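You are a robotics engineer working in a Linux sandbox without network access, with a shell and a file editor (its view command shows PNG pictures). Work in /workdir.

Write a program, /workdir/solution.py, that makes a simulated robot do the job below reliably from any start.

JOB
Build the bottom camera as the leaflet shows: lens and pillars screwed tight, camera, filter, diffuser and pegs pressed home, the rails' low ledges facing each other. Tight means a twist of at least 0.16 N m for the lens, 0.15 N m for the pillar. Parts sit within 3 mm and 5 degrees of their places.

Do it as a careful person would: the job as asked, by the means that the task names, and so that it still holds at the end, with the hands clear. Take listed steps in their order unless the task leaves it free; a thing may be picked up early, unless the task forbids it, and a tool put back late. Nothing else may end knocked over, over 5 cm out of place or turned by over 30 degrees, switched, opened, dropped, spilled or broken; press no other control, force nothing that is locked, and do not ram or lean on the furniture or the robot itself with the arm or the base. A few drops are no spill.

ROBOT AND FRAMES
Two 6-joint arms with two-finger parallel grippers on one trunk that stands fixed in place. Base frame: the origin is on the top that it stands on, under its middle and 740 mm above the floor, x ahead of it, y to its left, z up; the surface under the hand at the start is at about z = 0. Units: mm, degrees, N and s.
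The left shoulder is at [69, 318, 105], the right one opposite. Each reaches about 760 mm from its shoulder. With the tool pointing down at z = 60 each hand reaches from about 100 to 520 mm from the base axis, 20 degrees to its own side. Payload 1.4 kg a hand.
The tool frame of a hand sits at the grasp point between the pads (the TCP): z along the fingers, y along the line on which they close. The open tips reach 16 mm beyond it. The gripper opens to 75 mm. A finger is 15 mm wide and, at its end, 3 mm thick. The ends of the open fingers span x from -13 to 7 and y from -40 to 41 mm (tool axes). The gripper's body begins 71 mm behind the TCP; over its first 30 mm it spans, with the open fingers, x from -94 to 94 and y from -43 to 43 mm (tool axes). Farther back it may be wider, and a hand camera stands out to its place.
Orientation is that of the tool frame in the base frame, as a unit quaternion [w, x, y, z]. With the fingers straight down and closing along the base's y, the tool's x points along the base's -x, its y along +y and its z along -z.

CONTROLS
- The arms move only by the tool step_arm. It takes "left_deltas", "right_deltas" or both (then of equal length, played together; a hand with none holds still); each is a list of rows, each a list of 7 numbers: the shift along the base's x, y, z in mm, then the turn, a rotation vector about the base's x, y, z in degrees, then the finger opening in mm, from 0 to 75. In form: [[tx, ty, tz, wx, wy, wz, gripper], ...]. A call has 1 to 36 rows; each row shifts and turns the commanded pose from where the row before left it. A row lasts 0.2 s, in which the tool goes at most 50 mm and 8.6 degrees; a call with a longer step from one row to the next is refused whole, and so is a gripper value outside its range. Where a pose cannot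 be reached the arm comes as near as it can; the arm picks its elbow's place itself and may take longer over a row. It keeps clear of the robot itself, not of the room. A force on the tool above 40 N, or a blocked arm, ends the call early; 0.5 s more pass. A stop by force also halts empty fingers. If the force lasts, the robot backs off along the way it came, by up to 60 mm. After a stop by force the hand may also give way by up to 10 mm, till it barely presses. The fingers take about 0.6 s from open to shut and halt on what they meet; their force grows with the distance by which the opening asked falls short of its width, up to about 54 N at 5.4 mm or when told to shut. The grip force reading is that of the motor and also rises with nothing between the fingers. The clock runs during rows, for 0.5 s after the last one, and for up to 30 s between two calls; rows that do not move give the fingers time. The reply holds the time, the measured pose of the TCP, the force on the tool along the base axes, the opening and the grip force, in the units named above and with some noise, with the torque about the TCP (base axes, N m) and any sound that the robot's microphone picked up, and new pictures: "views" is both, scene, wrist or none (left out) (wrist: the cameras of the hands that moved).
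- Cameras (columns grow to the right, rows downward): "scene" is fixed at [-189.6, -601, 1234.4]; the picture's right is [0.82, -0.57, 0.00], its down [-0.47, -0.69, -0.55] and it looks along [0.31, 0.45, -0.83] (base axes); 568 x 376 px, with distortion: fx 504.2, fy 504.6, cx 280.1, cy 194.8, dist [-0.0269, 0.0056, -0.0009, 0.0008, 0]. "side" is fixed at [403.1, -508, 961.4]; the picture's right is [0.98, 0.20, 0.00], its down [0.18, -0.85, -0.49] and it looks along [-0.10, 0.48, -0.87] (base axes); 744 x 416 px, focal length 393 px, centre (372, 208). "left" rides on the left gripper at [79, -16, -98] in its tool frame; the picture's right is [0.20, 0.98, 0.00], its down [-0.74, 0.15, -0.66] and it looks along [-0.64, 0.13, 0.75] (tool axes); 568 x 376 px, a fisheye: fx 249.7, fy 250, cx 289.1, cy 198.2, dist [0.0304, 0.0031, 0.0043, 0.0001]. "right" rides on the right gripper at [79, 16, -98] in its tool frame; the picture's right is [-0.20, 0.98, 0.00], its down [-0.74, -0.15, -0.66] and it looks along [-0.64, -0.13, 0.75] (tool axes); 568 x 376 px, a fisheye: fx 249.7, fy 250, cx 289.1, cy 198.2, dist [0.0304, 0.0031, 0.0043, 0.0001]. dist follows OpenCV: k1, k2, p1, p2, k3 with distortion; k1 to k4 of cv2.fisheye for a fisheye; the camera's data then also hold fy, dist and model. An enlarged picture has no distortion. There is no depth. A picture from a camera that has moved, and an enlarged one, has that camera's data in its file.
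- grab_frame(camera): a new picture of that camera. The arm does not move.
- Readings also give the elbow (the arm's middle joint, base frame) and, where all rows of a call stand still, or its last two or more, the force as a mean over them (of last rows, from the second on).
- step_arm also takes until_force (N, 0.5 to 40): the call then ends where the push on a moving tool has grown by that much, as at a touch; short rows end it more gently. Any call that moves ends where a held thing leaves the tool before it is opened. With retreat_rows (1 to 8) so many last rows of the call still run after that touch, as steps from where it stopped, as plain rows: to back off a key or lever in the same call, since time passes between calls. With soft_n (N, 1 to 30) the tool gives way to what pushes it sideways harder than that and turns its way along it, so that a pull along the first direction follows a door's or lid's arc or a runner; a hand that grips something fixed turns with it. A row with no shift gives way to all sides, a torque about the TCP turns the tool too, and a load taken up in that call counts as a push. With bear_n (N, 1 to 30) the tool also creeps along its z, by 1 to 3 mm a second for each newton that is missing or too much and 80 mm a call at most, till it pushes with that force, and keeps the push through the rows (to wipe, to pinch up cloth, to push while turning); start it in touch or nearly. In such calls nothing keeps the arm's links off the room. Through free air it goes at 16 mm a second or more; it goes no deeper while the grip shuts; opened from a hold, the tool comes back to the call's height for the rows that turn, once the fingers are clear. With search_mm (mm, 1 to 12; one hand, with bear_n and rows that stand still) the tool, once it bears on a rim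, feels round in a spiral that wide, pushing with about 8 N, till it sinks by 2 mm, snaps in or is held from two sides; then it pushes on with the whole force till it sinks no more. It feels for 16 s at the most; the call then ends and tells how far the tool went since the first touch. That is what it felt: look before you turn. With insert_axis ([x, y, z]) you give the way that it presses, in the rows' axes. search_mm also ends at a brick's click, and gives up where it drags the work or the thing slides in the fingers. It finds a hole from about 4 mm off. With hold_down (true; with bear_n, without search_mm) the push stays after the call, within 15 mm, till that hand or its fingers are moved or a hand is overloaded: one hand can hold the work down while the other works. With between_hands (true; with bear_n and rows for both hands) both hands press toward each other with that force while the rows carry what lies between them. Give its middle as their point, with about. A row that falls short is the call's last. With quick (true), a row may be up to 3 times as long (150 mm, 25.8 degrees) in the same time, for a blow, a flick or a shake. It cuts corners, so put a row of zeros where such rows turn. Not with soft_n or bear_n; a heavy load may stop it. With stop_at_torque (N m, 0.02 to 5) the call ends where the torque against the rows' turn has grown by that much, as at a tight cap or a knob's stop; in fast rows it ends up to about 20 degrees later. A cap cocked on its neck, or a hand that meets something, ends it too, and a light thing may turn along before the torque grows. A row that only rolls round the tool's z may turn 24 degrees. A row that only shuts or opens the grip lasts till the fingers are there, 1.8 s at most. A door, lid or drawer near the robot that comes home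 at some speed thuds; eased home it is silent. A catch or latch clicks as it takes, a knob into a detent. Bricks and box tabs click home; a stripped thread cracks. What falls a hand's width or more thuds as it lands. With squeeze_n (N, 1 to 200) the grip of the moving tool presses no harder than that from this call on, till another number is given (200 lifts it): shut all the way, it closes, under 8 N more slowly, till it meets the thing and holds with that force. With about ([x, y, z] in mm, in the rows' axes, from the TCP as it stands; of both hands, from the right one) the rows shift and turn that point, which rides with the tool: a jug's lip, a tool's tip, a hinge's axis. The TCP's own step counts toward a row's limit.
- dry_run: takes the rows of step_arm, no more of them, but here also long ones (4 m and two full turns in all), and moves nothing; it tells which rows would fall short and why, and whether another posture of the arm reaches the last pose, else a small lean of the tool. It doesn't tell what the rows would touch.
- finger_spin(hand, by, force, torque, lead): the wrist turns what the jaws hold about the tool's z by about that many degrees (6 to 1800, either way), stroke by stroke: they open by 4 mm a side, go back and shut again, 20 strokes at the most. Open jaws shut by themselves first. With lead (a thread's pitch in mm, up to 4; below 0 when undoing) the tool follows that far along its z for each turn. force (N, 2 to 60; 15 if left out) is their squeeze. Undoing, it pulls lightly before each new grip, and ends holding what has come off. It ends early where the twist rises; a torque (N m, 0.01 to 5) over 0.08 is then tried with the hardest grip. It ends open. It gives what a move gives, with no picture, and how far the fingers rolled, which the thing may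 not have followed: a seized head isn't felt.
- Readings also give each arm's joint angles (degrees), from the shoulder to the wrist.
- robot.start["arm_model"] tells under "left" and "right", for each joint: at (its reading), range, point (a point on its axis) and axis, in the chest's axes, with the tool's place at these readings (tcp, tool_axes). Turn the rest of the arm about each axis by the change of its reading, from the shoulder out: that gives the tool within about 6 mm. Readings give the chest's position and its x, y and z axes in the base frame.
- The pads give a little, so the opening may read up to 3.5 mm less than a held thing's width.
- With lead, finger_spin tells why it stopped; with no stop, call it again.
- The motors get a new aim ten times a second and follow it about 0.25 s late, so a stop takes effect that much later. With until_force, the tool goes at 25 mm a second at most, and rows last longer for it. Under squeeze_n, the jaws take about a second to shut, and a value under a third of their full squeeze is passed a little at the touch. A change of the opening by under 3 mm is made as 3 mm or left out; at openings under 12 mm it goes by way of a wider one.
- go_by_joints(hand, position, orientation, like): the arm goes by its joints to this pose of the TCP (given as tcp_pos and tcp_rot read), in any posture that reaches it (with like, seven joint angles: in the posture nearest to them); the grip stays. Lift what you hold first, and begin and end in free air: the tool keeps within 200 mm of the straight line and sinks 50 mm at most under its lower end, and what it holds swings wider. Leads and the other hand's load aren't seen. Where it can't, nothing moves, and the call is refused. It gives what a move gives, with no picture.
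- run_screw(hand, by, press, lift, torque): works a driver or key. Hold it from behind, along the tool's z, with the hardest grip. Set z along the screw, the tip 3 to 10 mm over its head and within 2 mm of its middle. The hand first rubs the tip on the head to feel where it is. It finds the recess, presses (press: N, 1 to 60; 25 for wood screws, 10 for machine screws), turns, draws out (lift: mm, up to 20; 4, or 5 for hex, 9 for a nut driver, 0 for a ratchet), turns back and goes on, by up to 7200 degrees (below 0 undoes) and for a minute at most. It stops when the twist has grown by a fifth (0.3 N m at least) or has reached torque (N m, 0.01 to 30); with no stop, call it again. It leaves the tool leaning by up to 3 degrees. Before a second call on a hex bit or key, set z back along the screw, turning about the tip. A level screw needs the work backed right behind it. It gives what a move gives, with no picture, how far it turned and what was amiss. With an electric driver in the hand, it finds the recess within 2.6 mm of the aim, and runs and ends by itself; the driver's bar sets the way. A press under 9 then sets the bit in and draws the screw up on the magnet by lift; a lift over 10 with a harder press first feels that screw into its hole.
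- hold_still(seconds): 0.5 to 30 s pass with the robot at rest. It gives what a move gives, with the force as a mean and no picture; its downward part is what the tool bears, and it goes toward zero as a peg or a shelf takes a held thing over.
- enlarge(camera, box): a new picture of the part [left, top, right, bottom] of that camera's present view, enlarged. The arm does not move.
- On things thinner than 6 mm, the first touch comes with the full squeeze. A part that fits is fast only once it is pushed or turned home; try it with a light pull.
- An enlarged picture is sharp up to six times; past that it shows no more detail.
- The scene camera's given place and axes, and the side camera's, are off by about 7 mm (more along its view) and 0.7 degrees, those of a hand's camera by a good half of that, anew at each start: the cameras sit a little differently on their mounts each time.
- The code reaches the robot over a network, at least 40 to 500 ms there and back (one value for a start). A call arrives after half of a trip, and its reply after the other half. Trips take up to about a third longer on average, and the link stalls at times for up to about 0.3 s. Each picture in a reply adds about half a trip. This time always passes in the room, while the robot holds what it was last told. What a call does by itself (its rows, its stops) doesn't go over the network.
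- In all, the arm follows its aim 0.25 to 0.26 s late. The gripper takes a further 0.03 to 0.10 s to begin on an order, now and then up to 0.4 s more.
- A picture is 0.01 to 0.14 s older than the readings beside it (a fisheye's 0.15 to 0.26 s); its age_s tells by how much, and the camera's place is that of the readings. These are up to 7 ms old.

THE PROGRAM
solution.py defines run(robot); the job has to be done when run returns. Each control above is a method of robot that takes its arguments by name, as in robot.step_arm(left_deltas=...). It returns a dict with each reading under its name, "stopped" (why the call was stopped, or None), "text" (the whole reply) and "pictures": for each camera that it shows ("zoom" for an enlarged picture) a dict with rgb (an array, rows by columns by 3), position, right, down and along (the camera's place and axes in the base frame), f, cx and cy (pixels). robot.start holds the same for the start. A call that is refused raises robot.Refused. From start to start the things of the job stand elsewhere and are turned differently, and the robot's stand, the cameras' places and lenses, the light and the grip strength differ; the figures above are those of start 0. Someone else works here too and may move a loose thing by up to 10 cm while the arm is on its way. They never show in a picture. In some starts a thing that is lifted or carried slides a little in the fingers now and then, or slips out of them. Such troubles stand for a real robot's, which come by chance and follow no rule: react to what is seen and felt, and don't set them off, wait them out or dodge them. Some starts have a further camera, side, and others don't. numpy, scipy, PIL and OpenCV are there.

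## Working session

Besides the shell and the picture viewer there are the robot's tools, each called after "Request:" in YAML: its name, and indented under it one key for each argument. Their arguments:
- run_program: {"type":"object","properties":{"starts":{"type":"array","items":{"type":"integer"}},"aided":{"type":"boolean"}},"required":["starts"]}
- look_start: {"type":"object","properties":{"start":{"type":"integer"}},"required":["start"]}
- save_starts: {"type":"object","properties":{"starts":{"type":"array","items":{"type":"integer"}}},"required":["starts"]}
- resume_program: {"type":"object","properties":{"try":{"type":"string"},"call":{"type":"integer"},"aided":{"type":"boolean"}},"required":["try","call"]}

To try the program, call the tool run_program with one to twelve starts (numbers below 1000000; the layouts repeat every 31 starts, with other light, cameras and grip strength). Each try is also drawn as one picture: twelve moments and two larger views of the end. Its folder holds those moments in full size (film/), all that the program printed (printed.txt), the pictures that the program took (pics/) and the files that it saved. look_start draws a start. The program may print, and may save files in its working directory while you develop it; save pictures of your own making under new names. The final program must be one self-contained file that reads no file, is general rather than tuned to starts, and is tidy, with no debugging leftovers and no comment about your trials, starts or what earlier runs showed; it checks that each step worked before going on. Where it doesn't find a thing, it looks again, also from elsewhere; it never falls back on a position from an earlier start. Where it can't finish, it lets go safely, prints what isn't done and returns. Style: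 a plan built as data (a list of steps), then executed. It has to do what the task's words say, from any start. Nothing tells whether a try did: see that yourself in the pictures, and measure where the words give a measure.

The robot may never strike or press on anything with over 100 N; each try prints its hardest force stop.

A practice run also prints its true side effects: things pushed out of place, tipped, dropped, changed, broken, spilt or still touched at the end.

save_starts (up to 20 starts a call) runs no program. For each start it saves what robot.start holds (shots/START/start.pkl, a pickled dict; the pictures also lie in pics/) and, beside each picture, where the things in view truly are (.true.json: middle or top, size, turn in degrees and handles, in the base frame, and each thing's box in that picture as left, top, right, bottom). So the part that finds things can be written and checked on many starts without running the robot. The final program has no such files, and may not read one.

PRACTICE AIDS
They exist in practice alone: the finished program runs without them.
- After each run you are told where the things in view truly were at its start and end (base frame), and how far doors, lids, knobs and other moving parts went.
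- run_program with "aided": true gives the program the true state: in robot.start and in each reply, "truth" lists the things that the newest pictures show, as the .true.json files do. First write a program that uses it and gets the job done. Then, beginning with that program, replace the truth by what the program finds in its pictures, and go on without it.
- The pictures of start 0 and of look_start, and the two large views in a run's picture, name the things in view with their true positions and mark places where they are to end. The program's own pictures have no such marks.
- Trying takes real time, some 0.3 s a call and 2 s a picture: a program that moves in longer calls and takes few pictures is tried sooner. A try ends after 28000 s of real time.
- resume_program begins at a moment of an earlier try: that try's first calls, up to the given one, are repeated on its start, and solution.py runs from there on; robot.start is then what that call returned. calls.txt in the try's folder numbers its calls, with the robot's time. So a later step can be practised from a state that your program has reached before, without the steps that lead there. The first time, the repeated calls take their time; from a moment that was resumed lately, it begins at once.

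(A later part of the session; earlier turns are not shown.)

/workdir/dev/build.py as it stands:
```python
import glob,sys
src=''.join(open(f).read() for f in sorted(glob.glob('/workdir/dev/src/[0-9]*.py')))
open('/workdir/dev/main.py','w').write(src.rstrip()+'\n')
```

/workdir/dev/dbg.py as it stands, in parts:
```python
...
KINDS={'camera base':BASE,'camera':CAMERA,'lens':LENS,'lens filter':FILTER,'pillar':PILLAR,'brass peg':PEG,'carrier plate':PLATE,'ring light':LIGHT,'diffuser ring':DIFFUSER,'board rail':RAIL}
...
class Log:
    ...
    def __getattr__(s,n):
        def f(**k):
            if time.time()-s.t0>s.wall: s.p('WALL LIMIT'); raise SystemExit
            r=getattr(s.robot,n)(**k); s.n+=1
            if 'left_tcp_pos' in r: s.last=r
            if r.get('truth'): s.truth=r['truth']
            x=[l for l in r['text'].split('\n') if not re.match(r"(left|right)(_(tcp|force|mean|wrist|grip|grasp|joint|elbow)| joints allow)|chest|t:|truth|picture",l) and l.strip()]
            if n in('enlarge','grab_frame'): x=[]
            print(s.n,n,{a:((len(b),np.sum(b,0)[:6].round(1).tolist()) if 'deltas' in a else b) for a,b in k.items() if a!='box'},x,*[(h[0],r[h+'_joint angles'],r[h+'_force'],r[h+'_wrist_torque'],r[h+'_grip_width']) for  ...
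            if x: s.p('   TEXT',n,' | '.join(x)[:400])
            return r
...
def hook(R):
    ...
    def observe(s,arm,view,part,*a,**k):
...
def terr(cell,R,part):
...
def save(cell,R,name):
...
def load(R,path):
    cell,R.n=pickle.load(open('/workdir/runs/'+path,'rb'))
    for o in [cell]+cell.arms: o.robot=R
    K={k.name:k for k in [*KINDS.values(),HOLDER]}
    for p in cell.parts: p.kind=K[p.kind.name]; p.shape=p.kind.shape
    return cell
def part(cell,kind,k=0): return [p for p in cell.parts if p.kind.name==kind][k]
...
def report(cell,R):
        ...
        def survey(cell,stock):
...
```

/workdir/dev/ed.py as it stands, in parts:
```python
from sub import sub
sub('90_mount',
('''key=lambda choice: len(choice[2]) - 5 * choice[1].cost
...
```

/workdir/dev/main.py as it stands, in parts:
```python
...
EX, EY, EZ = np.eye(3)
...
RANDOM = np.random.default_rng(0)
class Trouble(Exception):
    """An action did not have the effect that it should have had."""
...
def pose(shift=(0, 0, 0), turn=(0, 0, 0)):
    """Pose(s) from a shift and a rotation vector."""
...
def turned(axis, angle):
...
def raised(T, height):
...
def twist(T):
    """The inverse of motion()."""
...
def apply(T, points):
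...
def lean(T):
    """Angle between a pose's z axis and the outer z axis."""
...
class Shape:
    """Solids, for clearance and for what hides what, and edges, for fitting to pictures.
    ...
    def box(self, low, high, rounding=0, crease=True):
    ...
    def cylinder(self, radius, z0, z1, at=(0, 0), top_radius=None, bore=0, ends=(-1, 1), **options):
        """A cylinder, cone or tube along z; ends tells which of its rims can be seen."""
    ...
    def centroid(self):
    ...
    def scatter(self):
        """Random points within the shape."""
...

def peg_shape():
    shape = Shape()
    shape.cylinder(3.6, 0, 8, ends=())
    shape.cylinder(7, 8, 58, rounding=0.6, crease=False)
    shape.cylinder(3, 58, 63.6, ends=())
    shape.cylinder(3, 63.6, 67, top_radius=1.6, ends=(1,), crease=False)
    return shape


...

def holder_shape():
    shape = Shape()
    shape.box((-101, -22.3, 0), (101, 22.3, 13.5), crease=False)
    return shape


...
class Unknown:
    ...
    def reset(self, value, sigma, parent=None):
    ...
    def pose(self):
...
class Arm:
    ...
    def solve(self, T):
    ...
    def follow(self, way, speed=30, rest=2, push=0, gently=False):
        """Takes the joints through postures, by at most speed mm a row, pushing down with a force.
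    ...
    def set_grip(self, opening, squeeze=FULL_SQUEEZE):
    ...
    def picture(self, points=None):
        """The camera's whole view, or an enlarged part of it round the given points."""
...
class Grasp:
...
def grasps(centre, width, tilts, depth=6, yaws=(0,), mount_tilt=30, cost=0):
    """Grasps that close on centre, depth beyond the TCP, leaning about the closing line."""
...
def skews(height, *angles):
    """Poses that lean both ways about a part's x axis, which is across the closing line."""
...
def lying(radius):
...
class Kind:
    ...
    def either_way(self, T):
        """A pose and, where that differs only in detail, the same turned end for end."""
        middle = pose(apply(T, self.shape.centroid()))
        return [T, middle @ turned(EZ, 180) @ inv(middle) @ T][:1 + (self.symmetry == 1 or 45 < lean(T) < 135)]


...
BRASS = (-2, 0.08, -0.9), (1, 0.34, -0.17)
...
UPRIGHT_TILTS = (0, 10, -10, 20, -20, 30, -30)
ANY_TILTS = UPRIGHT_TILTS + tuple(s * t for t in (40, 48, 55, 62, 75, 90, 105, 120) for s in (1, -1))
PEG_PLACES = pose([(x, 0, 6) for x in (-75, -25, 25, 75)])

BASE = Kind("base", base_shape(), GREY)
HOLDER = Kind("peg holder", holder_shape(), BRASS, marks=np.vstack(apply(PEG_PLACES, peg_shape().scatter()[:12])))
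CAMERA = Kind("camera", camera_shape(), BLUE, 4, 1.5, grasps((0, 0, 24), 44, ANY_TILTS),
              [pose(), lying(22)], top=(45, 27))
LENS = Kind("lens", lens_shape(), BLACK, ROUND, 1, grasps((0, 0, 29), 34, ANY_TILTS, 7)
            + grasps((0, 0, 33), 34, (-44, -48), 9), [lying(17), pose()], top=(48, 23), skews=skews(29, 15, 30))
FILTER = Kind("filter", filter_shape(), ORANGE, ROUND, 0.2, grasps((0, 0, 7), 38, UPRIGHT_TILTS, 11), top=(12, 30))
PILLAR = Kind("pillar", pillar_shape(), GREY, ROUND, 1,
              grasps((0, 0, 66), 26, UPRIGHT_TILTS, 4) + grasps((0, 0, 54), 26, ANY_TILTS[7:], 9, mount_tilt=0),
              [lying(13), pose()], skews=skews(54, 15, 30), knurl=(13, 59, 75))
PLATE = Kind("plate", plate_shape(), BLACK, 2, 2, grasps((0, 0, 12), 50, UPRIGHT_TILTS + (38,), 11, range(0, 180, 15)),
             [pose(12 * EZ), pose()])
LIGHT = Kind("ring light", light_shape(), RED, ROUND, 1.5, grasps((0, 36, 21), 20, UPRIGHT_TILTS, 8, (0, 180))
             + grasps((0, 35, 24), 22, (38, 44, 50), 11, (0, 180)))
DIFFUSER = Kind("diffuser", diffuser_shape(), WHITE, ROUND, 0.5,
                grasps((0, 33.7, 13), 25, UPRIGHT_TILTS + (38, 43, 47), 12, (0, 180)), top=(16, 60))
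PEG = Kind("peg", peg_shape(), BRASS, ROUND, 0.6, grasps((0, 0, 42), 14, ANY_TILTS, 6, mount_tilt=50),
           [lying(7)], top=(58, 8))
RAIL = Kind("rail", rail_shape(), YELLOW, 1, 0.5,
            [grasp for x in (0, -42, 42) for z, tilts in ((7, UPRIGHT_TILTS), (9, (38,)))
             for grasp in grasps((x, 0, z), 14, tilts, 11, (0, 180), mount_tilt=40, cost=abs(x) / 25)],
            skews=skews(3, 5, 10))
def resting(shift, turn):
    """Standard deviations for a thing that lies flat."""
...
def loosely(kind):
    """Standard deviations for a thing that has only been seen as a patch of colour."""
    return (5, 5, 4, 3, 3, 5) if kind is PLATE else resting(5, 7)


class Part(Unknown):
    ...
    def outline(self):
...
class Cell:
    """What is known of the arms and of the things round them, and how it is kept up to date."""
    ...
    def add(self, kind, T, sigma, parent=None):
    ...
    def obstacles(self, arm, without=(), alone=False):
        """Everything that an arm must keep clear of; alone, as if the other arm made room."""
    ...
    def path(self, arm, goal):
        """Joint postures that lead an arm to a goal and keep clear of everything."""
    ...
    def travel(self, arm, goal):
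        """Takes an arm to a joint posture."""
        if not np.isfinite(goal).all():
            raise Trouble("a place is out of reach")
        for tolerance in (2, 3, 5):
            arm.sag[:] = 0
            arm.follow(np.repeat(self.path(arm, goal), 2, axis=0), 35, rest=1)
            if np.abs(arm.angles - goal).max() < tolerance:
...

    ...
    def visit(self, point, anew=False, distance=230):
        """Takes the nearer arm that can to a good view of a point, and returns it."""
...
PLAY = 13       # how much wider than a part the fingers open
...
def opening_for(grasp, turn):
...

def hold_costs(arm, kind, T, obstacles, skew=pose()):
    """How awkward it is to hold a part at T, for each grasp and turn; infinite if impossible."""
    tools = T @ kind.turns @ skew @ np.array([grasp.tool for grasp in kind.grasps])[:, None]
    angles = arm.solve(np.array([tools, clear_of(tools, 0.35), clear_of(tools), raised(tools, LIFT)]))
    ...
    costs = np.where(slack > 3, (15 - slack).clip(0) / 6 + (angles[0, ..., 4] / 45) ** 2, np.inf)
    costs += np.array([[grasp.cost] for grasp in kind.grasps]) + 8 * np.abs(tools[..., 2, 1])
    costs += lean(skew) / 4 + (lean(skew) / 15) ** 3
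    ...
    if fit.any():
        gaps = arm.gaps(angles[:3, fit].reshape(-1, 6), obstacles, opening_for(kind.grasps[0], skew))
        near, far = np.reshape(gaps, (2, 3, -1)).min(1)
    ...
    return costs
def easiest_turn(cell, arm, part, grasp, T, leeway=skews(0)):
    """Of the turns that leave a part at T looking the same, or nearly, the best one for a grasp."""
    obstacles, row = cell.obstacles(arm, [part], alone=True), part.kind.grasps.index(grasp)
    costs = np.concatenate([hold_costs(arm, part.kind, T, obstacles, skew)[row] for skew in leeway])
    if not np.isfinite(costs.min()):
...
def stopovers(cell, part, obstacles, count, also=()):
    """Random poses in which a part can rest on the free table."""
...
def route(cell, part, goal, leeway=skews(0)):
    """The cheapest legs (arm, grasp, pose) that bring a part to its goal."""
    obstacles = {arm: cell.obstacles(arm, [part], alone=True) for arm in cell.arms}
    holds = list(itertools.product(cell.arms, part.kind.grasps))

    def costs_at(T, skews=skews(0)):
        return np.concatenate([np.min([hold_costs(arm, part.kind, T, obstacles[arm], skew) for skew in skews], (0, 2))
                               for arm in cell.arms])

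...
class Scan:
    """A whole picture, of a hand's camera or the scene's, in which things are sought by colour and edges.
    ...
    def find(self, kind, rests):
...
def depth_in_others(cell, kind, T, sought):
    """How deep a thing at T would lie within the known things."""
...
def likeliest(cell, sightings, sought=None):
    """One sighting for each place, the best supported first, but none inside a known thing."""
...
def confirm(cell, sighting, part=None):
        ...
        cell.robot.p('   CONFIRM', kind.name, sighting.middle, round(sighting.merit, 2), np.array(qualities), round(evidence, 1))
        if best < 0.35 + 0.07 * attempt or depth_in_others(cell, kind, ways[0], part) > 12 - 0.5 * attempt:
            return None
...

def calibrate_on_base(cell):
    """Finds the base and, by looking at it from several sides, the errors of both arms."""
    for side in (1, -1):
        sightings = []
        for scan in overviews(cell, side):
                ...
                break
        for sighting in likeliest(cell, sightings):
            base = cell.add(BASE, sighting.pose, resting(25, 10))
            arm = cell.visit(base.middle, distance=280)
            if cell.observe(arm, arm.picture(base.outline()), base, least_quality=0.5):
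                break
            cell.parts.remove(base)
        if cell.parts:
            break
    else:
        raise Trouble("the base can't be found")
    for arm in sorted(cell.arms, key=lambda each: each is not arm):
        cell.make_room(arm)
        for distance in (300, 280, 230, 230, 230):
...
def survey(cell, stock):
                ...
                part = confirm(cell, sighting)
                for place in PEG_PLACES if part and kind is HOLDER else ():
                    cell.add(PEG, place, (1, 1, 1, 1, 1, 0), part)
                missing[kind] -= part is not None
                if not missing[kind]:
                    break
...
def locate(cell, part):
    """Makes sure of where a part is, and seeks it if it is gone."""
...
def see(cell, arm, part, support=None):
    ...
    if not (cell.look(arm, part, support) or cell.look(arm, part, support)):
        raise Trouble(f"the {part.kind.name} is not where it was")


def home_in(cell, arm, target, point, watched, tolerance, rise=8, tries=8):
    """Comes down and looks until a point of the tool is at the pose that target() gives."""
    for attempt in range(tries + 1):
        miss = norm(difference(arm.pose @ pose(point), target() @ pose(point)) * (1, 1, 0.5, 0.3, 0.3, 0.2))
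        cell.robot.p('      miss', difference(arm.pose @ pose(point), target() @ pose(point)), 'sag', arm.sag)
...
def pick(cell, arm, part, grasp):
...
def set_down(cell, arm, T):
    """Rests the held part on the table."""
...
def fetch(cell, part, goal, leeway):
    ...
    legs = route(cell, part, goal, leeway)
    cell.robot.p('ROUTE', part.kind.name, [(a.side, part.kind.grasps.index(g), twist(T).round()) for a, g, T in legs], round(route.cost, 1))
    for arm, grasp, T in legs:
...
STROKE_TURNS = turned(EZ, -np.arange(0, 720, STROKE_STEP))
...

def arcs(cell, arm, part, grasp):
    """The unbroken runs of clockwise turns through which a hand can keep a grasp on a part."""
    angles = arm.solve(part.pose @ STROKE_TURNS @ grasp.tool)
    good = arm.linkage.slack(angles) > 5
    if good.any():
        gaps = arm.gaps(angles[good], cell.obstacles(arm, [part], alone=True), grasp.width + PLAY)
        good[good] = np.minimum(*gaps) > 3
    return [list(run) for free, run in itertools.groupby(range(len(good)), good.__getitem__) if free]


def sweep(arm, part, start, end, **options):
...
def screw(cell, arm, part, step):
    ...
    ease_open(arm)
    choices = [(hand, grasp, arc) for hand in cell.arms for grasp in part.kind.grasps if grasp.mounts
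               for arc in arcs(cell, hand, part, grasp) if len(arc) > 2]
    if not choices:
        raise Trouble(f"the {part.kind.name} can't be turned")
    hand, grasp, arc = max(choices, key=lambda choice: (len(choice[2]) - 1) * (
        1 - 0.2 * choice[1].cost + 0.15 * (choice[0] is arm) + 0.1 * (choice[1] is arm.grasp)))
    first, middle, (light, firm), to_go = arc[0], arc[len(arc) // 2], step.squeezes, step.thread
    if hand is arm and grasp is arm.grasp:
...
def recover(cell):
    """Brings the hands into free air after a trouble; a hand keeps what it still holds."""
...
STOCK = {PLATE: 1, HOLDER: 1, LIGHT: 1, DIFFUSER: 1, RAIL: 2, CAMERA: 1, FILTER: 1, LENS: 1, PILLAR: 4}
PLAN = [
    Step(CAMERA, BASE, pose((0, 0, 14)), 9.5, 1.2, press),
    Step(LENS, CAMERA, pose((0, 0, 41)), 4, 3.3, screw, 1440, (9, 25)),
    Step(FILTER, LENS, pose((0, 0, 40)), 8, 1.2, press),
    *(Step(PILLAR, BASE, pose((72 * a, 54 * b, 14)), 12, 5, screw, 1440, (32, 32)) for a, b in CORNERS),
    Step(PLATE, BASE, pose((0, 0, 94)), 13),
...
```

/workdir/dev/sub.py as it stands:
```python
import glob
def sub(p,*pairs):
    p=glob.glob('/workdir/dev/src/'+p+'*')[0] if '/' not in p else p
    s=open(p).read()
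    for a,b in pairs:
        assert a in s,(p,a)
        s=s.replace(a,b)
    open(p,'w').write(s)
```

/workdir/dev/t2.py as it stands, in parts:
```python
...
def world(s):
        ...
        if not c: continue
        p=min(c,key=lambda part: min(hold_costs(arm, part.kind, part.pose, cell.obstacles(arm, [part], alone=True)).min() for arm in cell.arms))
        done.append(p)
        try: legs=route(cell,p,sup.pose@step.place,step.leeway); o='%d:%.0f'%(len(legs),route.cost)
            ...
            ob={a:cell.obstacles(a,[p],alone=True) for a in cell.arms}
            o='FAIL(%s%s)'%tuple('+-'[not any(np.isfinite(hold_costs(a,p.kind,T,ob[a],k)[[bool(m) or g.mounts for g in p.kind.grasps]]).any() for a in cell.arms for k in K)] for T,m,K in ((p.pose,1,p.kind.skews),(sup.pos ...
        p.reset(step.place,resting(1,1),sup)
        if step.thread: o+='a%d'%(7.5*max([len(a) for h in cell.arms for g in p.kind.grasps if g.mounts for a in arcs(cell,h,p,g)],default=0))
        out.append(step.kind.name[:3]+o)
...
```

```bash
cd /workdir/dev; cp -r src src_035; cat > e2.py <<'E'
from sub import sub
sub('2_shape',
('''def peg_shape():
    shape = Shape()
    shape.cylinder(3.6, 0, 8, ends=())
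    shape.cylinder(7, 8, 58, rounding=0.6, crease=False)
    shape.cylinder(3, 58, 63.6, ends=())
    shape.cylinder(3, 63.6, 67, top_radius=1.6, ends=(1,), crease=False)
    return shape
''','''def peg_shape(shape=None, place=(0, 0, 0)):
    shape, at, z = shape or Shape(), place[:2], place[2]
    shape.cylinder(3.6, z, z + 8, at, ends=(-1,))
    shape.cylinder(7, z + 8, z + 58, at, rounding=0.6, crease=False)
    shape.cylinder(3, z + 58, z + 63.6, at, ends=())
    shape.cylinder(3, z + 63.6, z + 67, at, top_radius=1.6, ends=(1,), crease=False)
    return shape
'''),
('''def holder_shape():
    shape = Shape()
    shape.box((-101, -22.3, 0), (101, 22.3, 13.5), crease=False)
''','''def holder_shape(pegs=()):
    shape = Shape()
    shape.box((-101, -22.3, 0), (101, 22.3, 13.5), crease=False)
    for place in pegs:
        peg_shape(shape, place)
'''))
sub('5_parts',
('''        """A pose and, where that differs only in detail, the same turned end for end."""
        middle = pose(apply(T, self.shape.centroid()))
        return [T, middle @ turned(EZ, 180) @ inv(middle) @ T][:1 + (self.symmetry == 1 or 45 < lean(T) < 135)]
''','''        """A pose and, where that is easily taken for it, the same turned end for end or crosswise."""
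        middle = pose(apply(T, self.shape.centroid()))
        other = middle @ turned(EZ, 90 if self.symmetry == 2 else 180) @ inv(middle) @ T
        return [T, other] if self.symmetry <= 2 or 45 < lean(T) < 135 else [T]
'''),
('PEG_PLACES = pose([(x, 0, 6) for x in (-75, -25, 25, 75)])','PEG_PLACES = [(x, 0, 6) for x in (-75, -25, 25, 75)]'),
('HOLDER = Kind("peg holder", holder_shape(), BRASS, marks=np.vstack(apply(PEG_PLACES, peg_shape().scatter()[:12])))',
 'HOLDER = Kind("peg holder", holder_shape(PEG_PLACES), BRASS,\n              marks=np.vstack(apply(pose(PEG_PLACES), peg_shape().scatter()[:12])))'),
('''grasps((0, 0, 42), 14, ANY_TILTS, 6, mount_tilt=50),
           [lying(7)], top=(58, 8))''','''grasps((0, 0, 42), 14, UPRIGHT_TILTS + (40, -40), 6, mount_tilt=40)
           + grasps((0, 0, 42), 14, ANY_TILTS[9:17], 12, mount_tilt=75, cost=1), [lying(7)], top=(58, 8), skews=skews(42, 15, 30))'''),
('(9, (38,))','(10.5, (38,))'),
('''    return (5, 5, 4, 3, 3, 5) if kind is PLATE else resting(5, 7)''','''    return (5, 5, 4, 3, 3, 5) if kind is PLATE else resting(10 if kind is HOLDER else 5, 7)'''),
)
sub('6_world',
('''        if not np.isfinite(goal).all():
            raise Trouble("a place is out of reach")''','''        if arm.linkage.slack(goal[None])[0] < -2:
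            raise Trouble("a place is out of reach")'''))
sub('70_route',
('def hold_costs(arm, kind, T, obstacles, skew=pose()):','def hold_costs(arm, kind, grasps, T, obstacles, skew=pose()):'),
('for grasp in kind.grasps])[:, None]','for grasp in grasps])[:, None]'),
('[[grasp.cost] for grasp in kind.grasps]','[[grasp.cost] for grasp in grasps]'),
('opening_for(kind.grasps[0], skew)','opening_for(grasps[0], skew)'),
('''    obstacles, row = cell.obstacles(arm, [part], alone=True), part.kind.grasps.index(grasp)
    costs = np.concatenate([hold_costs(arm, part.kind, T, obstacles, skew)[row] for skew in leeway])''',
'''    obstacles = cell.obstacles(arm, [part], alone=True)
    costs = np.concatenate([hold_costs(arm, part.kind, [grasp], T, obstacles, skew)[0] for skew in leeway])'''),
('''    holds = list(itertools.product(cell.arms, part.kind.grasps))
''','''    grasps = [*part.kind.grasps, *(arm.grasp for arm in cell.arms if arm.held is part)]
    holds = list(itertools.product(cell.arms, grasps))
'''),
('''        return np.concatenate([np.min([hold_costs(arm, part.kind, T, obstacles[arm], skew) for skew in skews], (0, 2))
                               for arm in cell.arms])''','''        costs = [[hold_costs(arm, part.kind, grasps, T, obstacles[arm], skew) for skew in skews] for arm in cell.arms]
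        return np.min(costs, (1, 3)).ravel()'''))
sub('75_find',
('''        if best < 0.35 + 0.07 * attempt or depth_in_others(cell, kind, ways[0], part) > 12 - 0.5 * attempt:''',
 '''        if best < 0.35 + 0.07 * attempt or best > 0.45 and depth_in_others(cell, kind, ways[0], part) > 8:'''),
('''def calibrate_on_base(cell):
    """Finds the base and, by looking at it from several sides, the errors of both arms."""
    for side in (1, -1):
''','''def find_base(cell):
    """Seeks the base from above, then from close by; gives it with the arm that sees it."""
    for side in (1, -1, 1):
'''),
('''        for sighting in likeliest(cell, sightings):
            base = cell.add(BASE, sighting.pose, resting(25, 10))
            arm = cell.visit(base.middle, distance=280)
            if cell.observe(arm, arm.picture(base.outline()), base, least_quality=0.5):
                break
            cell.parts.remove(base)
        if cell.parts:
            break
    else:
        raise Trouble("the base can't be found")
    for arm in sorted(cell.arms, key=lambda each: each is not arm):
''','''        for sighting in itertools.islice(likeliest(cell, sightings), 4):
            arm = cell.visit(sighting.middle, distance=280)
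            for closer in itertools.islice(likeliest(cell, Scan(cell, arm).find(BASE, BASE.rests)), 2):
                base = cell.add(BASE, closer.pose, resting(15, 7))
                if cell.observe(arm, arm.picture(base.outline()), base, least_quality=0.55):
                    return arm, base
                cell.parts.remove(base)
    raise Trouble("the base can't be found")


def calibrate_on_base(cell):
    """Finds the base and, by looking at it from several sides, the errors of both arms."""
    first, base = find_base(cell)
    for arm in sorted(cell.arms, key=lambda each: each is not first):
'''),
('''                for place in PEG_PLACES if part and kind is HOLDER else ():
                    cell.add(PEG, place, (1, 1, 1, 1, 1, 0), part)
''','''                for place in PEG_PLACES if part and kind is HOLDER else ():
                    part.shape = holder_shape()
                    cell.add(PEG, pose(place), (1, 1, 1, 1, 1, 0), part)
'''))
sub('8_hand',
('''        raise Trouble(f"the {part.kind.name} is not where it was")
''','''        raise Trouble(f"the {part.kind.name} is not where it was")
    if arm.held is part:
        slid = norm(twist(pose(-8 * EZ) @ part.value @ arm.grasp.tool @ pose(8 * EZ)))
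        if slid > 9:
            arm.grasp = Grasp(inv(part.value), arm.grasp.width, slid / 8, arm.grasp.mounts)
            raise Trouble(f"the {part.kind.name} has slid in the fingers")
'''),
('part.kind.grasps.index(g), twist','(part.kind.grasps + [g]).index(g), twist'))
sub('90_mount',
('''def arcs(cell, arm, part, grasp):
    """The unbroken runs of clockwise turns through which a hand can keep a grasp on a part."""
    angles = arm.solve(part.pose @ STROKE_TURNS @ grasp.tool)
    good = arm.linkage.slack(angles) > 5
    if good.any():
        gaps = arm.gaps(angles[good], cell.obstacles(arm, [part], alone=True), grasp.width + PLAY)
        good[good] = np.minimum(*gaps) > 3
    return [list(run) for free, run in itertools.groupby(range(len(good)), good.__getitem__) if free]
''','''def arcs(cell, arm, part, grasp):
    """The unbroken runs of clockwise turns through which a hand can keep a grasp, with their worth."""
    angles = arm.solve(part.pose @ STROKE_TURNS @ grasp.tool)
    slack = arm.linkage.slack(angles)
    near, far = arm.gaps(np.nan_to_num(angles), cell.obstacles(arm, [part], alone=True), grasp.width + PLAY)
    for worth, good in ((1, (slack > 5) & (near > 3) & (far > 8)), (0.6, (slack > 3) & (near > 2) & (far > 3))):
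        for run in np.split(np.arange(len(good)), np.flatnonzero(np.diff(good)) + 1):
            if good[run[0]] and len(run) > 2:
                yield worth * (len(run) - 1) * (1 if grasp.mounts else 0.6) * 0.8 ** grasp.cost, run
'''),
('''    choices = [(hand, grasp, arc) for hand in cell.arms for grasp in part.kind.grasps if grasp.mounts
               for arc in arcs(cell, hand, part, grasp) if len(arc) > 2]
''','''    choices = [(worth * (1 + 0.15 * (hand is arm) + 0.1 * (grasp is arm.grasp)), hand, grasp, arc)
               for hand in cell.arms for grasp in part.kind.grasps if lean(grasp.tool) > 115
               for worth, arc in arcs(cell, hand, part, grasp)]
'''),
('''    hand, grasp, arc = max(choices, key=lambda choice: (len(choice[2]) - 1) * (
        1 - 0.2 * choice[1].cost + 0.15 * (choice[0] is arm) + 0.1 * (choice[1] is arm.grasp)))
''','''    _, hand, grasp, arc = max(choices, key=lambda choice: choice[0])
    cell.robot.p('   ARC', hand.side, round(180 - lean(grasp.tool)), len(arc))
'''),
('''               key=lambda part: min(hold_costs(arm, part.kind, part.pose, cell.obstacles(arm, [part], alone=True)).min()
                                    for arm in cell.arms))''','''               key=lambda part: min(hold_costs(arm, part.kind, part.kind.grasps, part.pose,
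                                               cell.obstacles(arm, [part], alone=True)).min() for arm in cell.arms))'''))
E
python e2.py && python build.py
python - <<'E'
import re
s=open('/workdir/dev/dbg.py').read()
s=s.replace("p.shape=p.kind.shape\n","p.shape=holder_shape() if p.kind is HOLDER else p.kind.shape\n")
s=s.replace('''r"(left|right)(_(tcp''','''r"stops so far|(left|right)(_(tcp''')
open('/workdir/dev/dbg.py','w').write(s)
s=open('/workdir/dev/t2.py').read()
s=s.replace("hold_costs(arm, part.kind, part.pose","hold_costs(arm, part.kind, part.kind.grasps, part.pose").replace("hold_costs(a,p.kind,T","hold_costs(a,p.kind,p.kind.grasps,T")
s=s.replace("o+='a%d'%(7.5*max([len(a) for h in cell.arms for g in p.kind.grasps if g.mounts for a in arcs(cell,h,p,g)],default=0))","o+='a%d/%d'%max([(w,7.5*len(a)-7.5,180-lean(g.tool)) for h in cell.arms for g in p.kind.grasps if lean(g.tool)>115 for w,a in arcs(cell,h,p,g)],default=(0,0,0))[1:]")
open('/workdir/dev/t2.py','w').write(s)
E
cat > t13.py <<'E'
from t2 import *
for s in map(int,sys.argv[1:]):
    cell=world(s); done=[]; out=[]; t0=time.process_time()
    for step in PLAN[:14]:
        sup=part(cell,step.on.name); c=[p for p in cell.parts if p.kind is step.kind and p not in done]
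        p=c[0] if c else cell.add(PEG,p0,resting(1,1))
        if step.kind is PEG:
            p0=p.pose if c else p0
            for k in range(3):
                for _ in range(100):
                    T=pose((p0[:3,3]+RANDOM.normal(size=3)*70)*(1,1,0))@turned(EZ,RANDOM.uniform(0,360))@lying(7)
                    if depth_in_others(cell,PEG,T,p)<-12: break
                p.reset(T,resting(1,1))
                try: legs=route(cell,p,sup.pose@step.place); o='%d:%.0f/%d'%(len(legs),route.cost,180-lean(legs[-1][1].tool))
                except Trouble:
                    ob={a:cell.obstacles(a,[p],alone=True) for a in cell.arms}
                    o='FAIL(%s%s)'%tuple('+-'[not any(np.isfinite(hold_costs(a,p.kind,p.kind.grasps[11:],T,ob[a],k)).any() for a in cell.arms for k in K)] for T,m,K in ((p.pose,1,p.kind.skews),(sup.pose@step.place,0,step.leeway)))
                out.append(o)
            out.append('|')
        done.append(p); p.reset(step.place,resting(1,1),sup)
    print(s,round(time.process_time()-t0),*out,flush=True)
E
(timeout 550 python t13.py 0 1 2 3 4 5 6 7 > /tmp/a.txt 2>&1 &  timeout 550 python t2.py 9 1 8 10 12 13 14 15 > /tmp/b.txt 2>&1; wait); cat /tmp/a.txt /tmp/b.txt
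```

```text
0 72 1:12/74 FAIL(-+) 1:11/48 | FAIL(-+) 1:23/74 FAIL(-+) | 1:11/61 1:11/61 1:10/54 | 1:10/74 1:9/74 FAIL(-+) |
1 113 2:15/74 FAIL(-+) 1:28/54 | 1:16/54 FAIL(-+) 1:11/61 | FAIL(--) FAIL(+-) FAIL(+-) | 1:11/61 1:11/54 FAIL(-+) |
2 110 FAIL(-+) FAIL(-+) FAIL(-+) | 1:11/61 1:8/54 FAIL(-+) | FAIL(-+) FAIL(-+) 1:10/61 | 1:13/74 1:14/74 FAIL(-+) |
3 94 1:16/74 2:16/74 2:21/74 | 1:13/61 2:37/54 1:13/54 | 1:10/74 1:10/74 FAIL(-+) | 2:18/74 FAIL(-+) 1:15/54 |
4 64 1:16/74 FAIL(-+) 2:15/74 | 2:22/74 1:12/54 2:22/74 | 2:19/74 1:11/61 1:8/74 | 1:7/74 1:10/74 1:9/74 |
9 34 cam1:0 len3:14a262/9 fil1:3 pil2:12a30/30 pil2:8a247/0 pil2:9a240/0 pil3:16a240/0 pla1:1 rin1:4 dif1:2 peg1:5 peg1:3 peg1:4 rai2:12 rai2:14
1 27 cam1:0 len3:17a240/0 fil1:3 pil2:9a240/0 pil2:8a157/20 pil2:9a105/30 pil2:9a240/0 pla1:1 rin1:5 dif1:3 peg1:2 peg1:2 peg1:3 rai1:7 rai1:7
8 40 cam1:5 len3:14a232/0 fil1:2 pil2:8a232/0 pil3:13a247/0 pil3:15a240/0 pil2:15a232/0 pla1:1 rin1:3 dif1:2 peg1:7 peg1:5 peg1:2 rai1:7 rai1:6
10 35 cam1:0 len2:13a232/0 fil2:9 pil2:12a232/0 pil2:9a240/0 pil2:10a240/0 pil2:10a232/0 pla1:1 rin1:3 dif2:10 peg1:4 peg1:3 peg1:3 rai1:12 rai1:15
12 30 cam1:0 len2:10a240/0 fil1:3 pil2:10a172/20 pil2:13a135/20 pil2:8a232/0 pil2:11a232/0 pla1:1 rin1:3 dif1:2 peg1:3 peg1:3 peg1:3 rai1:9 rai1:12
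13 39 cam1:5 len3:18a247/0 fil1:2 pil3:13a232/0 pil2:9a247/0 pil3:13a247/0 pil2:14a232/0 pla1:1 rin1:6 dif1:2 peg1:6 peg1:4 peg1:3 rai1:12 rai2:17
14 42 cam1:1 len3:14a232/0 fil1:3 pil2:10a232/0 pil2:8a232/0 pil2:10a232/0 pil3:14a150/20 pla1:2 rin1:5 dif1:2 peg1:5 peg1:5 peg1:2 rai1:6 rai2:15
15 62 cam1:0 len2:11a232/0 fil1:2 pil2:10a232/0 pil2:9a232/0 pil3:15a240/0 pil2:25a232/0 pla2:6 rin2:8 dif2:7 peg1:2 peg1:2 peg1:2 rai1:6 rai2:15
```

```bash
cd /workdir/dev; python - <<'E'
from sub import sub
sub('5_parts',('ANY_TILTS[9:17], 12, mount_tilt=75, cost=1), [lying(7)], top=(58, 8), skews=skews(42, 15, 30))','ANY_TILTS[9:], 12, mount_tilt=75, cost=1),\n           [lying(7)], top=(58, 8), skews=skews(42, 15, 30))'))
E
python build.py; sed -i "s/out.append(o)/out.append(o+(str(T[:2,3].round())+'%d'%depth_in_others(cell,PEG,T,p) if 'FAIL' in o else ''))/" t13.py; (timeout 400 python t13.py 0 1  > /tmp/a.txt 2>&1 &  timeout 400 python t13.py 2 3 > /tmp/b.txt 2>&1; wait); cat /tmp/a.txt /tmp/b.txt
```

```text
0 36 1:12/74 2:16/74 2:15/74 | 1:7/74 2:19/74 1:11/54 | 2:17/74 1:11/61 1:11/61 | 2:19/74 1:9/74 1:16/74 |
1 67 2:15/74 2:18/74 2:13/74 | 2:16/74 2:15/74 2:16/74 | FAIL(+-)[508. 459.]-30 FAIL(+-)[513. 322.]-30 FAIL(+-)[264. 467.]-30 | 1:14/74 1:19/74 1:12/61 |
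2 43 1:12/74 2:17/74 1:11/54 | 2:17/74 1:11/61 1:11/61 | 2:17/74 1:11/61 1:11/61 | 2:21/54 1:13/74 1:11/61 |
3 50 2:15/74 FAIL(-+)[575. 354.]-20 1:10/61 | 2:19/54 1:13/61 2:21/54 | 1:10/61 1:11/74 1:11/61 | 1:15/54 1:15/54 1:13/54 |
```

```bash
cd /workdir/dev; cat >> dbg.py <<'E'
def goal_of(cell,kind,k=0):
    step=[s for s in PLAN if s.kind is kind][k%sum(s.kind is kind for s in PLAN)]
    return (part(cell,'base').pose if step.on is BASE else goal_of(cell,step.on)[0])@step.place,step
def drops(robot,kinds,wall=1500,resume=None):
    R=Log(robot); R.wall=wall; hook(R); rng=np.random.default_rng(int(os.getcwd().split('start')[-1]))
    try:
        if resume: cell=load(R,resume+'.pkl')
        else:
            cell=Cell(R)
            try: survey(cell,STOCK)
            finally: report(cell,R)
            cell.mounted=[]; save(cell,R,'c0')
        count={}
        for kind in kinds:
            k=count[kind]=count.get(kind,-1)+1; P=[p for p in cell.parts if p.kind is kind]; p=P[k%len(P)]; goal,step=goal_of(cell,kind,k)
            for attempt in range(3):
              try:
                if attempt: recover(cell); locate(cell,p)
                a,g,T=route(cell,p,goal,step.leeway)[0]; pick(cell,a,p,g)
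                T=T@easiest_turn(cell,a,p,g,T,step.leeway); way=cell.path(a,a.solve(raised(T,30)@inv(p.value)))
                share=rng.choice([0,.25,.25,.5,1]); mid=a.angles+share*(way[0]-a.angles)
                if share: a.follow([mid],35,rest=0)
                R.p('DROP',kind.name,share,p.middle); a.set_grip(g.width+7); break
              except (Trouble,R.Refused) as e: R.p('TROUBLE0',e)
            for attempt in range(3):
              try:
                recover(cell)
                if not isinstance(p.parent,Arm): locate(cell,p)
                R.p('FOUND',terr(cell,R,p)); save(cell,R,'d%d'%R.n)
                a,g,T=route(cell,p,goal,step.leeway)[0]
                if a.held is not p: pick(cell,a,p,g)
                R.p('PICKED',terr(cell,R,p),'zdot %.2f'%p.pose[2,2])
                for T in stopovers(cell,p,cell.obstacles(a,[p],alone=True),60,also=[pose()]*(kind in (RAIL,PLATE))):
                    if np.isfinite(hold_costs(a,kind,[a.grasp],T,cell.obstacles(a,[p],alone=True)).min()): set_down(cell,a,T); break
                R.p('DONE',kind.name,a.held); break
              except (Trouble,R.Refused) as e:
                R.p('TROUBLE1',e,[(t['centre'],t['tilt']) for t in R.truth if KINDS.get(t['name']) is kind])
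                if 'be found' in str(e): break
            for a in cell.arms:
                if a.held: a.set_grip(75); cell.parts.remove(a.held); a.held=None
    except SystemExit: pass
    R.p('FINISHED')
E
cat > /workdir/solution.py <<'E'
import sys; sys.path.insert(0,'/workdir/dev')
from dbg import *
def run(robot):
    s=int(os.getcwd().split('start')[-1])
    drops(robot,[[PEG,PEG,RAIL,PEG,FILTER,PEG,RAIL,LENS],[RAIL,PEG,CAMERA,PEG,DIFFUSER,PEG,LIGHT,PEG],[PEG,PILLAR,PEG,LENS,RAIL,PEG,PLATE,PEG]][s%3],wall=1700)
E
```

```text
(no output)
```

Request:
run_program:
  starts: [0,2,4,6,8,10]
  aided: true

```text
start 0: the program ran to its end; ended at 1031 s after 417 calls; force stops 0; side effects: none; picture: runs/036_start0/film.png
truly, at the start (base frame, mm): camera base middle [321.0, 129.0, 13.0], turned -90.0 degrees; carrier plate middle [341.0, -121.0, 22.0], turned -67.0 degrees; ring light middle [210.0, -368.0, 14.0], turned 118.0 degrees; board rail middle [193.0, 178.0, 8.0], turned -90.0 degrees; board rail middle [459.0, 91.0, 8.0], turned -78.0 degrees; camera middle [274.0, 295.0, 23.0], turned 29.0 degrees; lens middle [226.0, 567.0, 17.0], turned 123.0 degrees; lens filter middle [264.0, 483.0, 6.0], turned 12.0 degrees; pillar middle [265.0, 375.0, 13.0], turned 160.0 degrees; pillar middle [360.0, 367.0, 13.0], turned 99.0 degrees; pillar middle [73.0, 484.0, 13.0], turned -133.0 degrees; pillar middle [442.0, 599.0, 13.0], turned 156.0 degrees; diffuser ring middle [559.0, -111.0, 8.0], turned -87.0 degrees; brass peg middle [447.0, 499.0, 40.0], turned -82.0 degrees; brass peg middle [454.0, 450.0, 40.0], turned -82.0 degrees; brass peg middle [461.0, 400.0, 40.0], turned -82.0 degrees
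truly, at the end (base frame, mm): camera base middle [321.0, 129.0, 13.0], turned -90.0 degrees; carrier plate middle [341.0, -121.0, 22.0], turned -67.0 degrees; ring light middle [210.0, -368.0, 14.0], turned 118.0 degrees; board rail middle [177.0, 436.0, 8.0], turned 85.0 degrees; board rail middle [459.0, 91.0, 8.0], turned -78.0 degrees; camera middle [274.0, 295.0, 23.0], turned 29.0 degrees; lens middle [226.0, 567.0, 17.0], turned 123.0 degrees; lens filter middle [89.0, -80.0, 6.0], turned 139.0 degrees; pillar middle [265.0, 375.0, 13.0], turned 160.0 degrees; pillar middle [360.0, 367.0, 13.0], turned 99.0 degrees; pillar middle [73.0, 484.0, 13.0], turned -133.0 degrees; pillar middle [442.0, 599.0, 13.0], turned 156.0 degrees; diffuser ring middle [559.0, -111.0, 8.0], turned -87.0 degrees; brass peg middle [427.0, 249.0, 7.0], turned -71.0 degrees; brass peg middle [198.0, 3.0, 7.0], turned -46.0 degrees; brass peg middle [498.0, 424.0, 15.0], turned -84.0 degrees

start 2: the program ran to its end; ended at 994 s after 389 calls; force stops 0; side effects: none; picture: runs/036_start2/film.png
truly, at the start (base frame, mm): camera base middle [323.0, 250.0, 13.0], turned -90.0 degrees; carrier plate middle [186.0, -26.0, 19.0], turned -151.0 degrees; ring light middle [287.0, -234.0, 14.0], turned 59.0 degrees; board rail middle [434.0, 325.0, 8.0], turned 100.0 degrees; board rail middle [432.0, 60.0, 8.0], turned -90.0 degrees; camera middle [243.0, 449.0, 23.0], turned 46.0 degrees; lens middle [424.0, 706.0, 17.0], turned 47.0 degrees; lens filter middle [195.0, 309.0, 6.0], turned 134.0 degrees; pillar middle [141.0, 170.0, 13.0], turned 163.0 degrees; pillar middle [299.0, 709.0, 13.0], turned -131.0 degrees; pillar middle [267.0, 596.0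, 13.0], turned -91.0 degrees; pillar middle [131.0, 484.0, 13.0], turned 56.0 degrees; diffuser ring middle [520.0, -119.0, 8.0], turned 99.0 degrees; brass peg middle [446.0, 607.0, 40.0], turned -130.0 degrees; brass peg middle [414.0, 569.0, 40.0], turned -130.0 degrees; brass peg middle [382.0, 531.0, 40.0], turned -130.0 degrees
truly, at the end (base frame, mm): camera base middle [323.0, 250.0, 13.0], turned -90.0 degrees; carrier plate middle [186.0, -26.0, 19.0], turned -151.0 degrees; ring light middle [287.0, -234.0, 14.0], turned 59.0 degrees; board rail middle [438.0, 332.0, 8.0], turned 104.0 degrees; board rail middle [124.0, 134.0, 8.0], turned -26.0 degrees; camera middle [243.0, 449.0, 23.0], turned 46.0 degrees; lens middle [149.0, 244.0, 24.0], turned 89.0 degrees; lens filter middle [195.0, 309.0, 6.0], turned 134.0 degrees; pillar middle [507.0, 441.0, 13.0], turned 21.0 degrees; pillar middle [299.0, 709.0, 13.0], turned -131.0 degrees; pillar middle [267.0, 596.0, 13.0], turned -91.0 degrees; pillar middle [131.0, 484.0, 13.0], turned 56.0 degrees; diffuser ring middle [520.0, -119.0, 8.0], turned 99.0 degrees; brass peg middle [529.0, 443.0, 7.0], turned -154.0 degrees; brass peg middle [414.0, 569.0, 40.0], turned -130.0 degrees; brass peg middle [382.0, 530.0, 40.0], turned -130.0 degrees

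start 4: the program ran to its end; ended at 1008 s after 424 calls; force stops 0; side effects: none; picture: runs/036_start4/film.png
truly, at the start (base frame, mm): camera base middle [364.0, -287.0, 13.0], turned 80.0 degrees; carrier plate middle [359.0, -493.0, 22.0], turned -174.0 degrees; ring light middle [78.0, -494.0, 14.0], turned -111.0 degrees; board rail middle [478.0, -172.0, 8.0], turned -89.0 degrees; board rail middle [473.0, -360.0, 8.0], turned -90.0 degrees; camera middle [301.0, -100.0, 23.0], turned 52.0 degrees; lens middle [568.0, 83.0, 17.0], turned -40.0 degrees; pillar middle [458.0, 243.0, 13.0], turned 93.0 degrees; pillar middle [106.0, -33.0, 13.0], turned -88.0 degrees; pillar middle [381.0, 142.0, 13.0], turned -56.0 degrees; pillar middle [121.0, 125.0, 13.0], turned -99.0 degrees; diffuser ring middle [127.0, -677.0, 8.0], turned 61.0 degrees; brass peg middle [386.0, 17.0, 40.0], turned -92.0 degrees; brass peg middle [384.0, -33.0, 40.0], turned -92.0 degrees; brass peg middle [383.0, -83.0, 40.0], turned -92.0 degrees; brass peg middle [381.0, -133.0, 40.0], turned -92.0 degrees
truly, at the end (base frame, mm): camera base middle [364.0, -287.0, 13.0], turned 80.0 degrees; carrier plate middle [359.0, -493.0, 22.0], turned -174.0 degrees; ring light middle [78.0, -494.0, 14.0], turned -111.0 degrees; board rail middle [181.0, -134.0, 7.0], turned 177.0 degrees; board rail middle [473.0, -360.0, 8.0], turned -90.0 degrees; camera middle [253.0, 141.0, 23.0], turned 69.0 degrees; lens middle [568.0, 83.0, 17.0], turned -40.0 degrees; lens filter middle [249.0, 26.0, 6.0], turned -148.0 degrees; pillar middle [458.0, 243.0, 13.0], turned 93.0 degrees; pillar middle [106.0, -33.0, 13.0], turned -88.0 degrees; pillar middle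 [381.0, 142.0, 13.0], turned -56.0 degrees; pillar middle [121.0, 125.0, 13.0], turned -99.0 degrees; diffuser ring middle [367.0, -285.0, 31.0], turned 150.0 degrees; brass peg middle [386.0, 17.0, 40.0], turned -92.0 degrees; brass peg middle [384.0, -33.0, 40.0], turned -92.0 degrees; brass peg middle [427.0, -162.0, 7.0], turned -4.0 degrees

start 6: the program ran to its end; ended at 1094 s after 347 calls; force stops 0; side effects: none; picture: runs/036_start6/film.png
truly, at the start (base frame, mm): camera base middle [371.0, -281.0, 13.0], turned 74.0 degrees; carrier plate middle [210.0, -515.0, 21.0], turned 159.0 degrees; ring light middle [233.0, -737.0, 14.0], turned -148.0 degrees; board rail middle [495.0, -64.0, 8.0], turned -100.0 degrees; board rail middle [145.0, -233.0, 8.0], turned 92.0 degrees; camera middle [110.0, -4.0, 23.0], turned 51.0 degrees; lens middle [488.0, 193.0, 17.0], turned 114.0 degrees; lens filter middle [198.0, -136.0, 6.0], turned 45.0 degrees; pillar middle [210.0, 36.0, 13.0], turned -98.0 degrees; pillar middle [589.0, 144.0, 13.0], turned -159.0 degrees; pillar middle [373.0, -95.0, 13.0], turned 142.0 degrees; pillar middle [419.0, 21.0, 13.0], turned 109.0 degrees; diffuser ring middle [603.0, -542.0, 8.0], turned -5.0 degrees; brass peg middle [327.0, 169.0, 40.0], turned -96.0 degrees; brass peg middle [321.0, 119.0, 40.0], turned -96.0 degrees; brass peg middle [316.0, 69.0, 40.0], turned -96.0 degrees
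truly, at the end (base frame, mm): camera base middle [371.0, -281.0, 13.0], turned 74.0 degrees; carrier plate middle [210.0, -515.0, 21.0], turned 159.0 degrees; ring light middle [233.0, -737.0, 14.0], turned -148.0 degrees; board rail middle [495.0, -64.0, 8.0], turned -100.0 degrees; board rail middle [145.0, -233.0, 8.0], turned 92.0 degrees; camera middle [110.0, -4.0, 23.0], turned 51.0 degrees; lens middle [488.0, 193.0, 17.0], turned 114.0 degrees; lens filter middle [198.0, -136.0, 6.0], turned 45.0 degrees; pillar middle [210.0, 36.0, 13.0], turned -98.0 degrees; pillar middle [589.0, 144.0, 13.0], turned -159.0 degrees; pillar middle [373.0, -95.0, 13.0], turned 142.0 degrees; pillar middle [419.0, 21.0, 13.0], turned 109.0 degrees; diffuser ring middle [603.0, -542.0, 8.0], turned -5.0 degrees; brass peg middle [327.0, 169.0, 40.0], turned -96.0 degrees; brass peg middle [321.0, 119.0, 40.0], turned -96.0 degrees; brass peg middle [369.0, -1.0, 34.0], turned -107.0 degrees

start 8: the program ran to its end; ended at 1075 s after 373 calls; force stops 0; side effects: none; picture: runs/036_start8/film.png
truly, at the start (base frame, mm): camera base middle [299.0, -149.0, 13.0], turned -92.0 degrees; carrier plate middle [247.0, -382.0, 22.0], turned 57.0 degrees; ring light middle [249.0, -566.0, 14.0], turned -165.0 degrees; board rail middle [326.0, -14.0, 8.0], turned 174.0 degrees; board rail middle [405.0, -358.0, 8.0], turned 93.0 degrees; camera middle [87.0, 91.0, 23.0], turned 118.0 degrees; lens middle [201.0, 172.0, 17.0], turned 11.0 degrees; lens filter middle [449.0, -74.0, 6.0], turned -113.0 degrees; pillar middle [328.0, 359.0, 13.0], turned -96.0 degrees; pillar middle [554.0, 243.0, 13.0], turned 9.0 degrees; pillar middle [350.0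, 170.0, 13.0], turned -48.0 degrees; pillar middle [608.0, 142.0, 13.0], turned -141.0 degrees; diffuser ring middle [537.0, -471.0, 8.0], turned 82.0 degrees; brass peg middle [443.0, 206.0, 40.0], turned -90.0 degrees; brass peg middle [443.0, 156.0, 40.0], turned -90.0 degrees; brass peg middle [443.0, 106.0, 40.0], turned -90.0 degrees
truly, at the end (base frame, mm): camera base middle [299.0, -149.0, 13.0], turned -92.0 degrees; carrier plate middle [247.0, -382.0, 22.0], turned 57.0 degrees; ring light middle [249.0, -566.0, 14.0], turned -165.0 degrees; board rail middle [325.0, -11.0, 8.0], turned 176.0 degrees; board rail middle [405.0, -358.0, 8.0], turned 93.0 degrees; camera middle [87.0, 91.0, 23.0], turned 118.0 degrees; lens middle [235.0, 113.0, 17.0], turned -15.0 degrees; lens filter middle [449.0, -74.0, 6.0], turned -113.0 degrees; pillar middle [328.0, 359.0, 13.0], turned -96.0 degrees; pillar middle [554.0, 243.0, 13.0], turned 9.0 degrees; pillar middle [434.0, 413.0, 13.0], turned -102.0 degrees; pillar middle [608.0, 142.0, 13.0], turned -141.0 degrees; diffuser ring middle [537.0, -471.0, 8.0], turned 82.0 degrees; brass peg middle [443.0, 206.0, 40.0], turned -90.0 degrees; brass peg middle [443.0, 156.0, 40.0], turned -90.0 degrees; brass peg middle [124.0, -78.0, 7.0], turned 109.0 degrees

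start 10: the program ran to its end; ended at 1040 s after 328 calls; force stops 0; side effects: none; picture: runs/036_start10/film.png
truly, at the start (base frame, mm): camera base middle [323.0, -266.0, 13.0], turned -87.0 degrees; carrier plate middle [169.0, -475.0, 16.0], turned -107.0 degrees; ring light middle [287.0, -701.0, 14.0], turned -164.0 degrees; board rail middle [434.0, -277.0, 8.0], turned -83.0 degrees; board rail middle [434.0, -461.0, 8.0], turned 105.0 degrees; camera middle [275.0, -107.0, 23.0], turned -118.0 degrees; lens middle [255.0, 216.0, 17.0], turned -162.0 degrees; lens filter middle [405.0, 210.0, 6.0], turned -107.0 degrees; pillar middle [180.0, -140.0, 13.0], turned -23.0 degrees; pillar middle [535.0, 19.0, 13.0], turned -98.0 degrees; pillar middle [247.0, 33.0, 13.0], turned -147.0 degrees; pillar middle [116.0, -10.0, 13.0], turned 59.0 degrees; diffuser ring middle [520.0, -672.0, 8.0], turned -106.0 degrees; brass peg middle [435.0, 114.0, 40.0], turned -95.0 degrees; brass peg middle [430.0, 64.0, 40.0], turned -95.0 degrees; brass peg middle [426.0, 14.0, 40.0], turned -95.0 degrees
truly, at the end (base frame, mm): camera base middle [323.0, -266.0, 13.0], turned -87.0 degrees; carrier plate middle [168.0, -475.0, 16.0], turned -108.0 degrees; ring light middle [287.0, -701.0, 14.0], turned -164.0 degrees; board rail middle [442.0, -333.0, 7.0], turned -85.0 degrees; board rail middle [434.0, -461.0, 8.0], turned 105.0 degrees; camera middle [386.0, -494.0, 22.0], turned 81.0 degrees; lens middle [255.0, 216.0, 17.0], turned -162.0 degrees; lens filter middle [405.0, 210.0, 6.0], turned -107.0 degrees; pillar middle [180.0, -140.0, 13.0], turned -23.0 degrees; pillar middle [535.0, 19.0, 13.0], turned -98.0 degrees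; pillar middle [247.0, 33.0, 13.0], turned -147.0 degrees; pillar middle [116.0, -10.0, 13.0], turned 59.0 degrees; diffuser ring middle [520.0, -672.0, 8.0], turned -106.0 degrees; brass peg middle [435.0, 114.0, 40.0], turned -95.0 degrees; brass peg middle [435.0, -95.0, 34.0], turned -101.0 degrees; brass peg middle [350.0, -326.0, 48.0], turned -102.0 degrees
```

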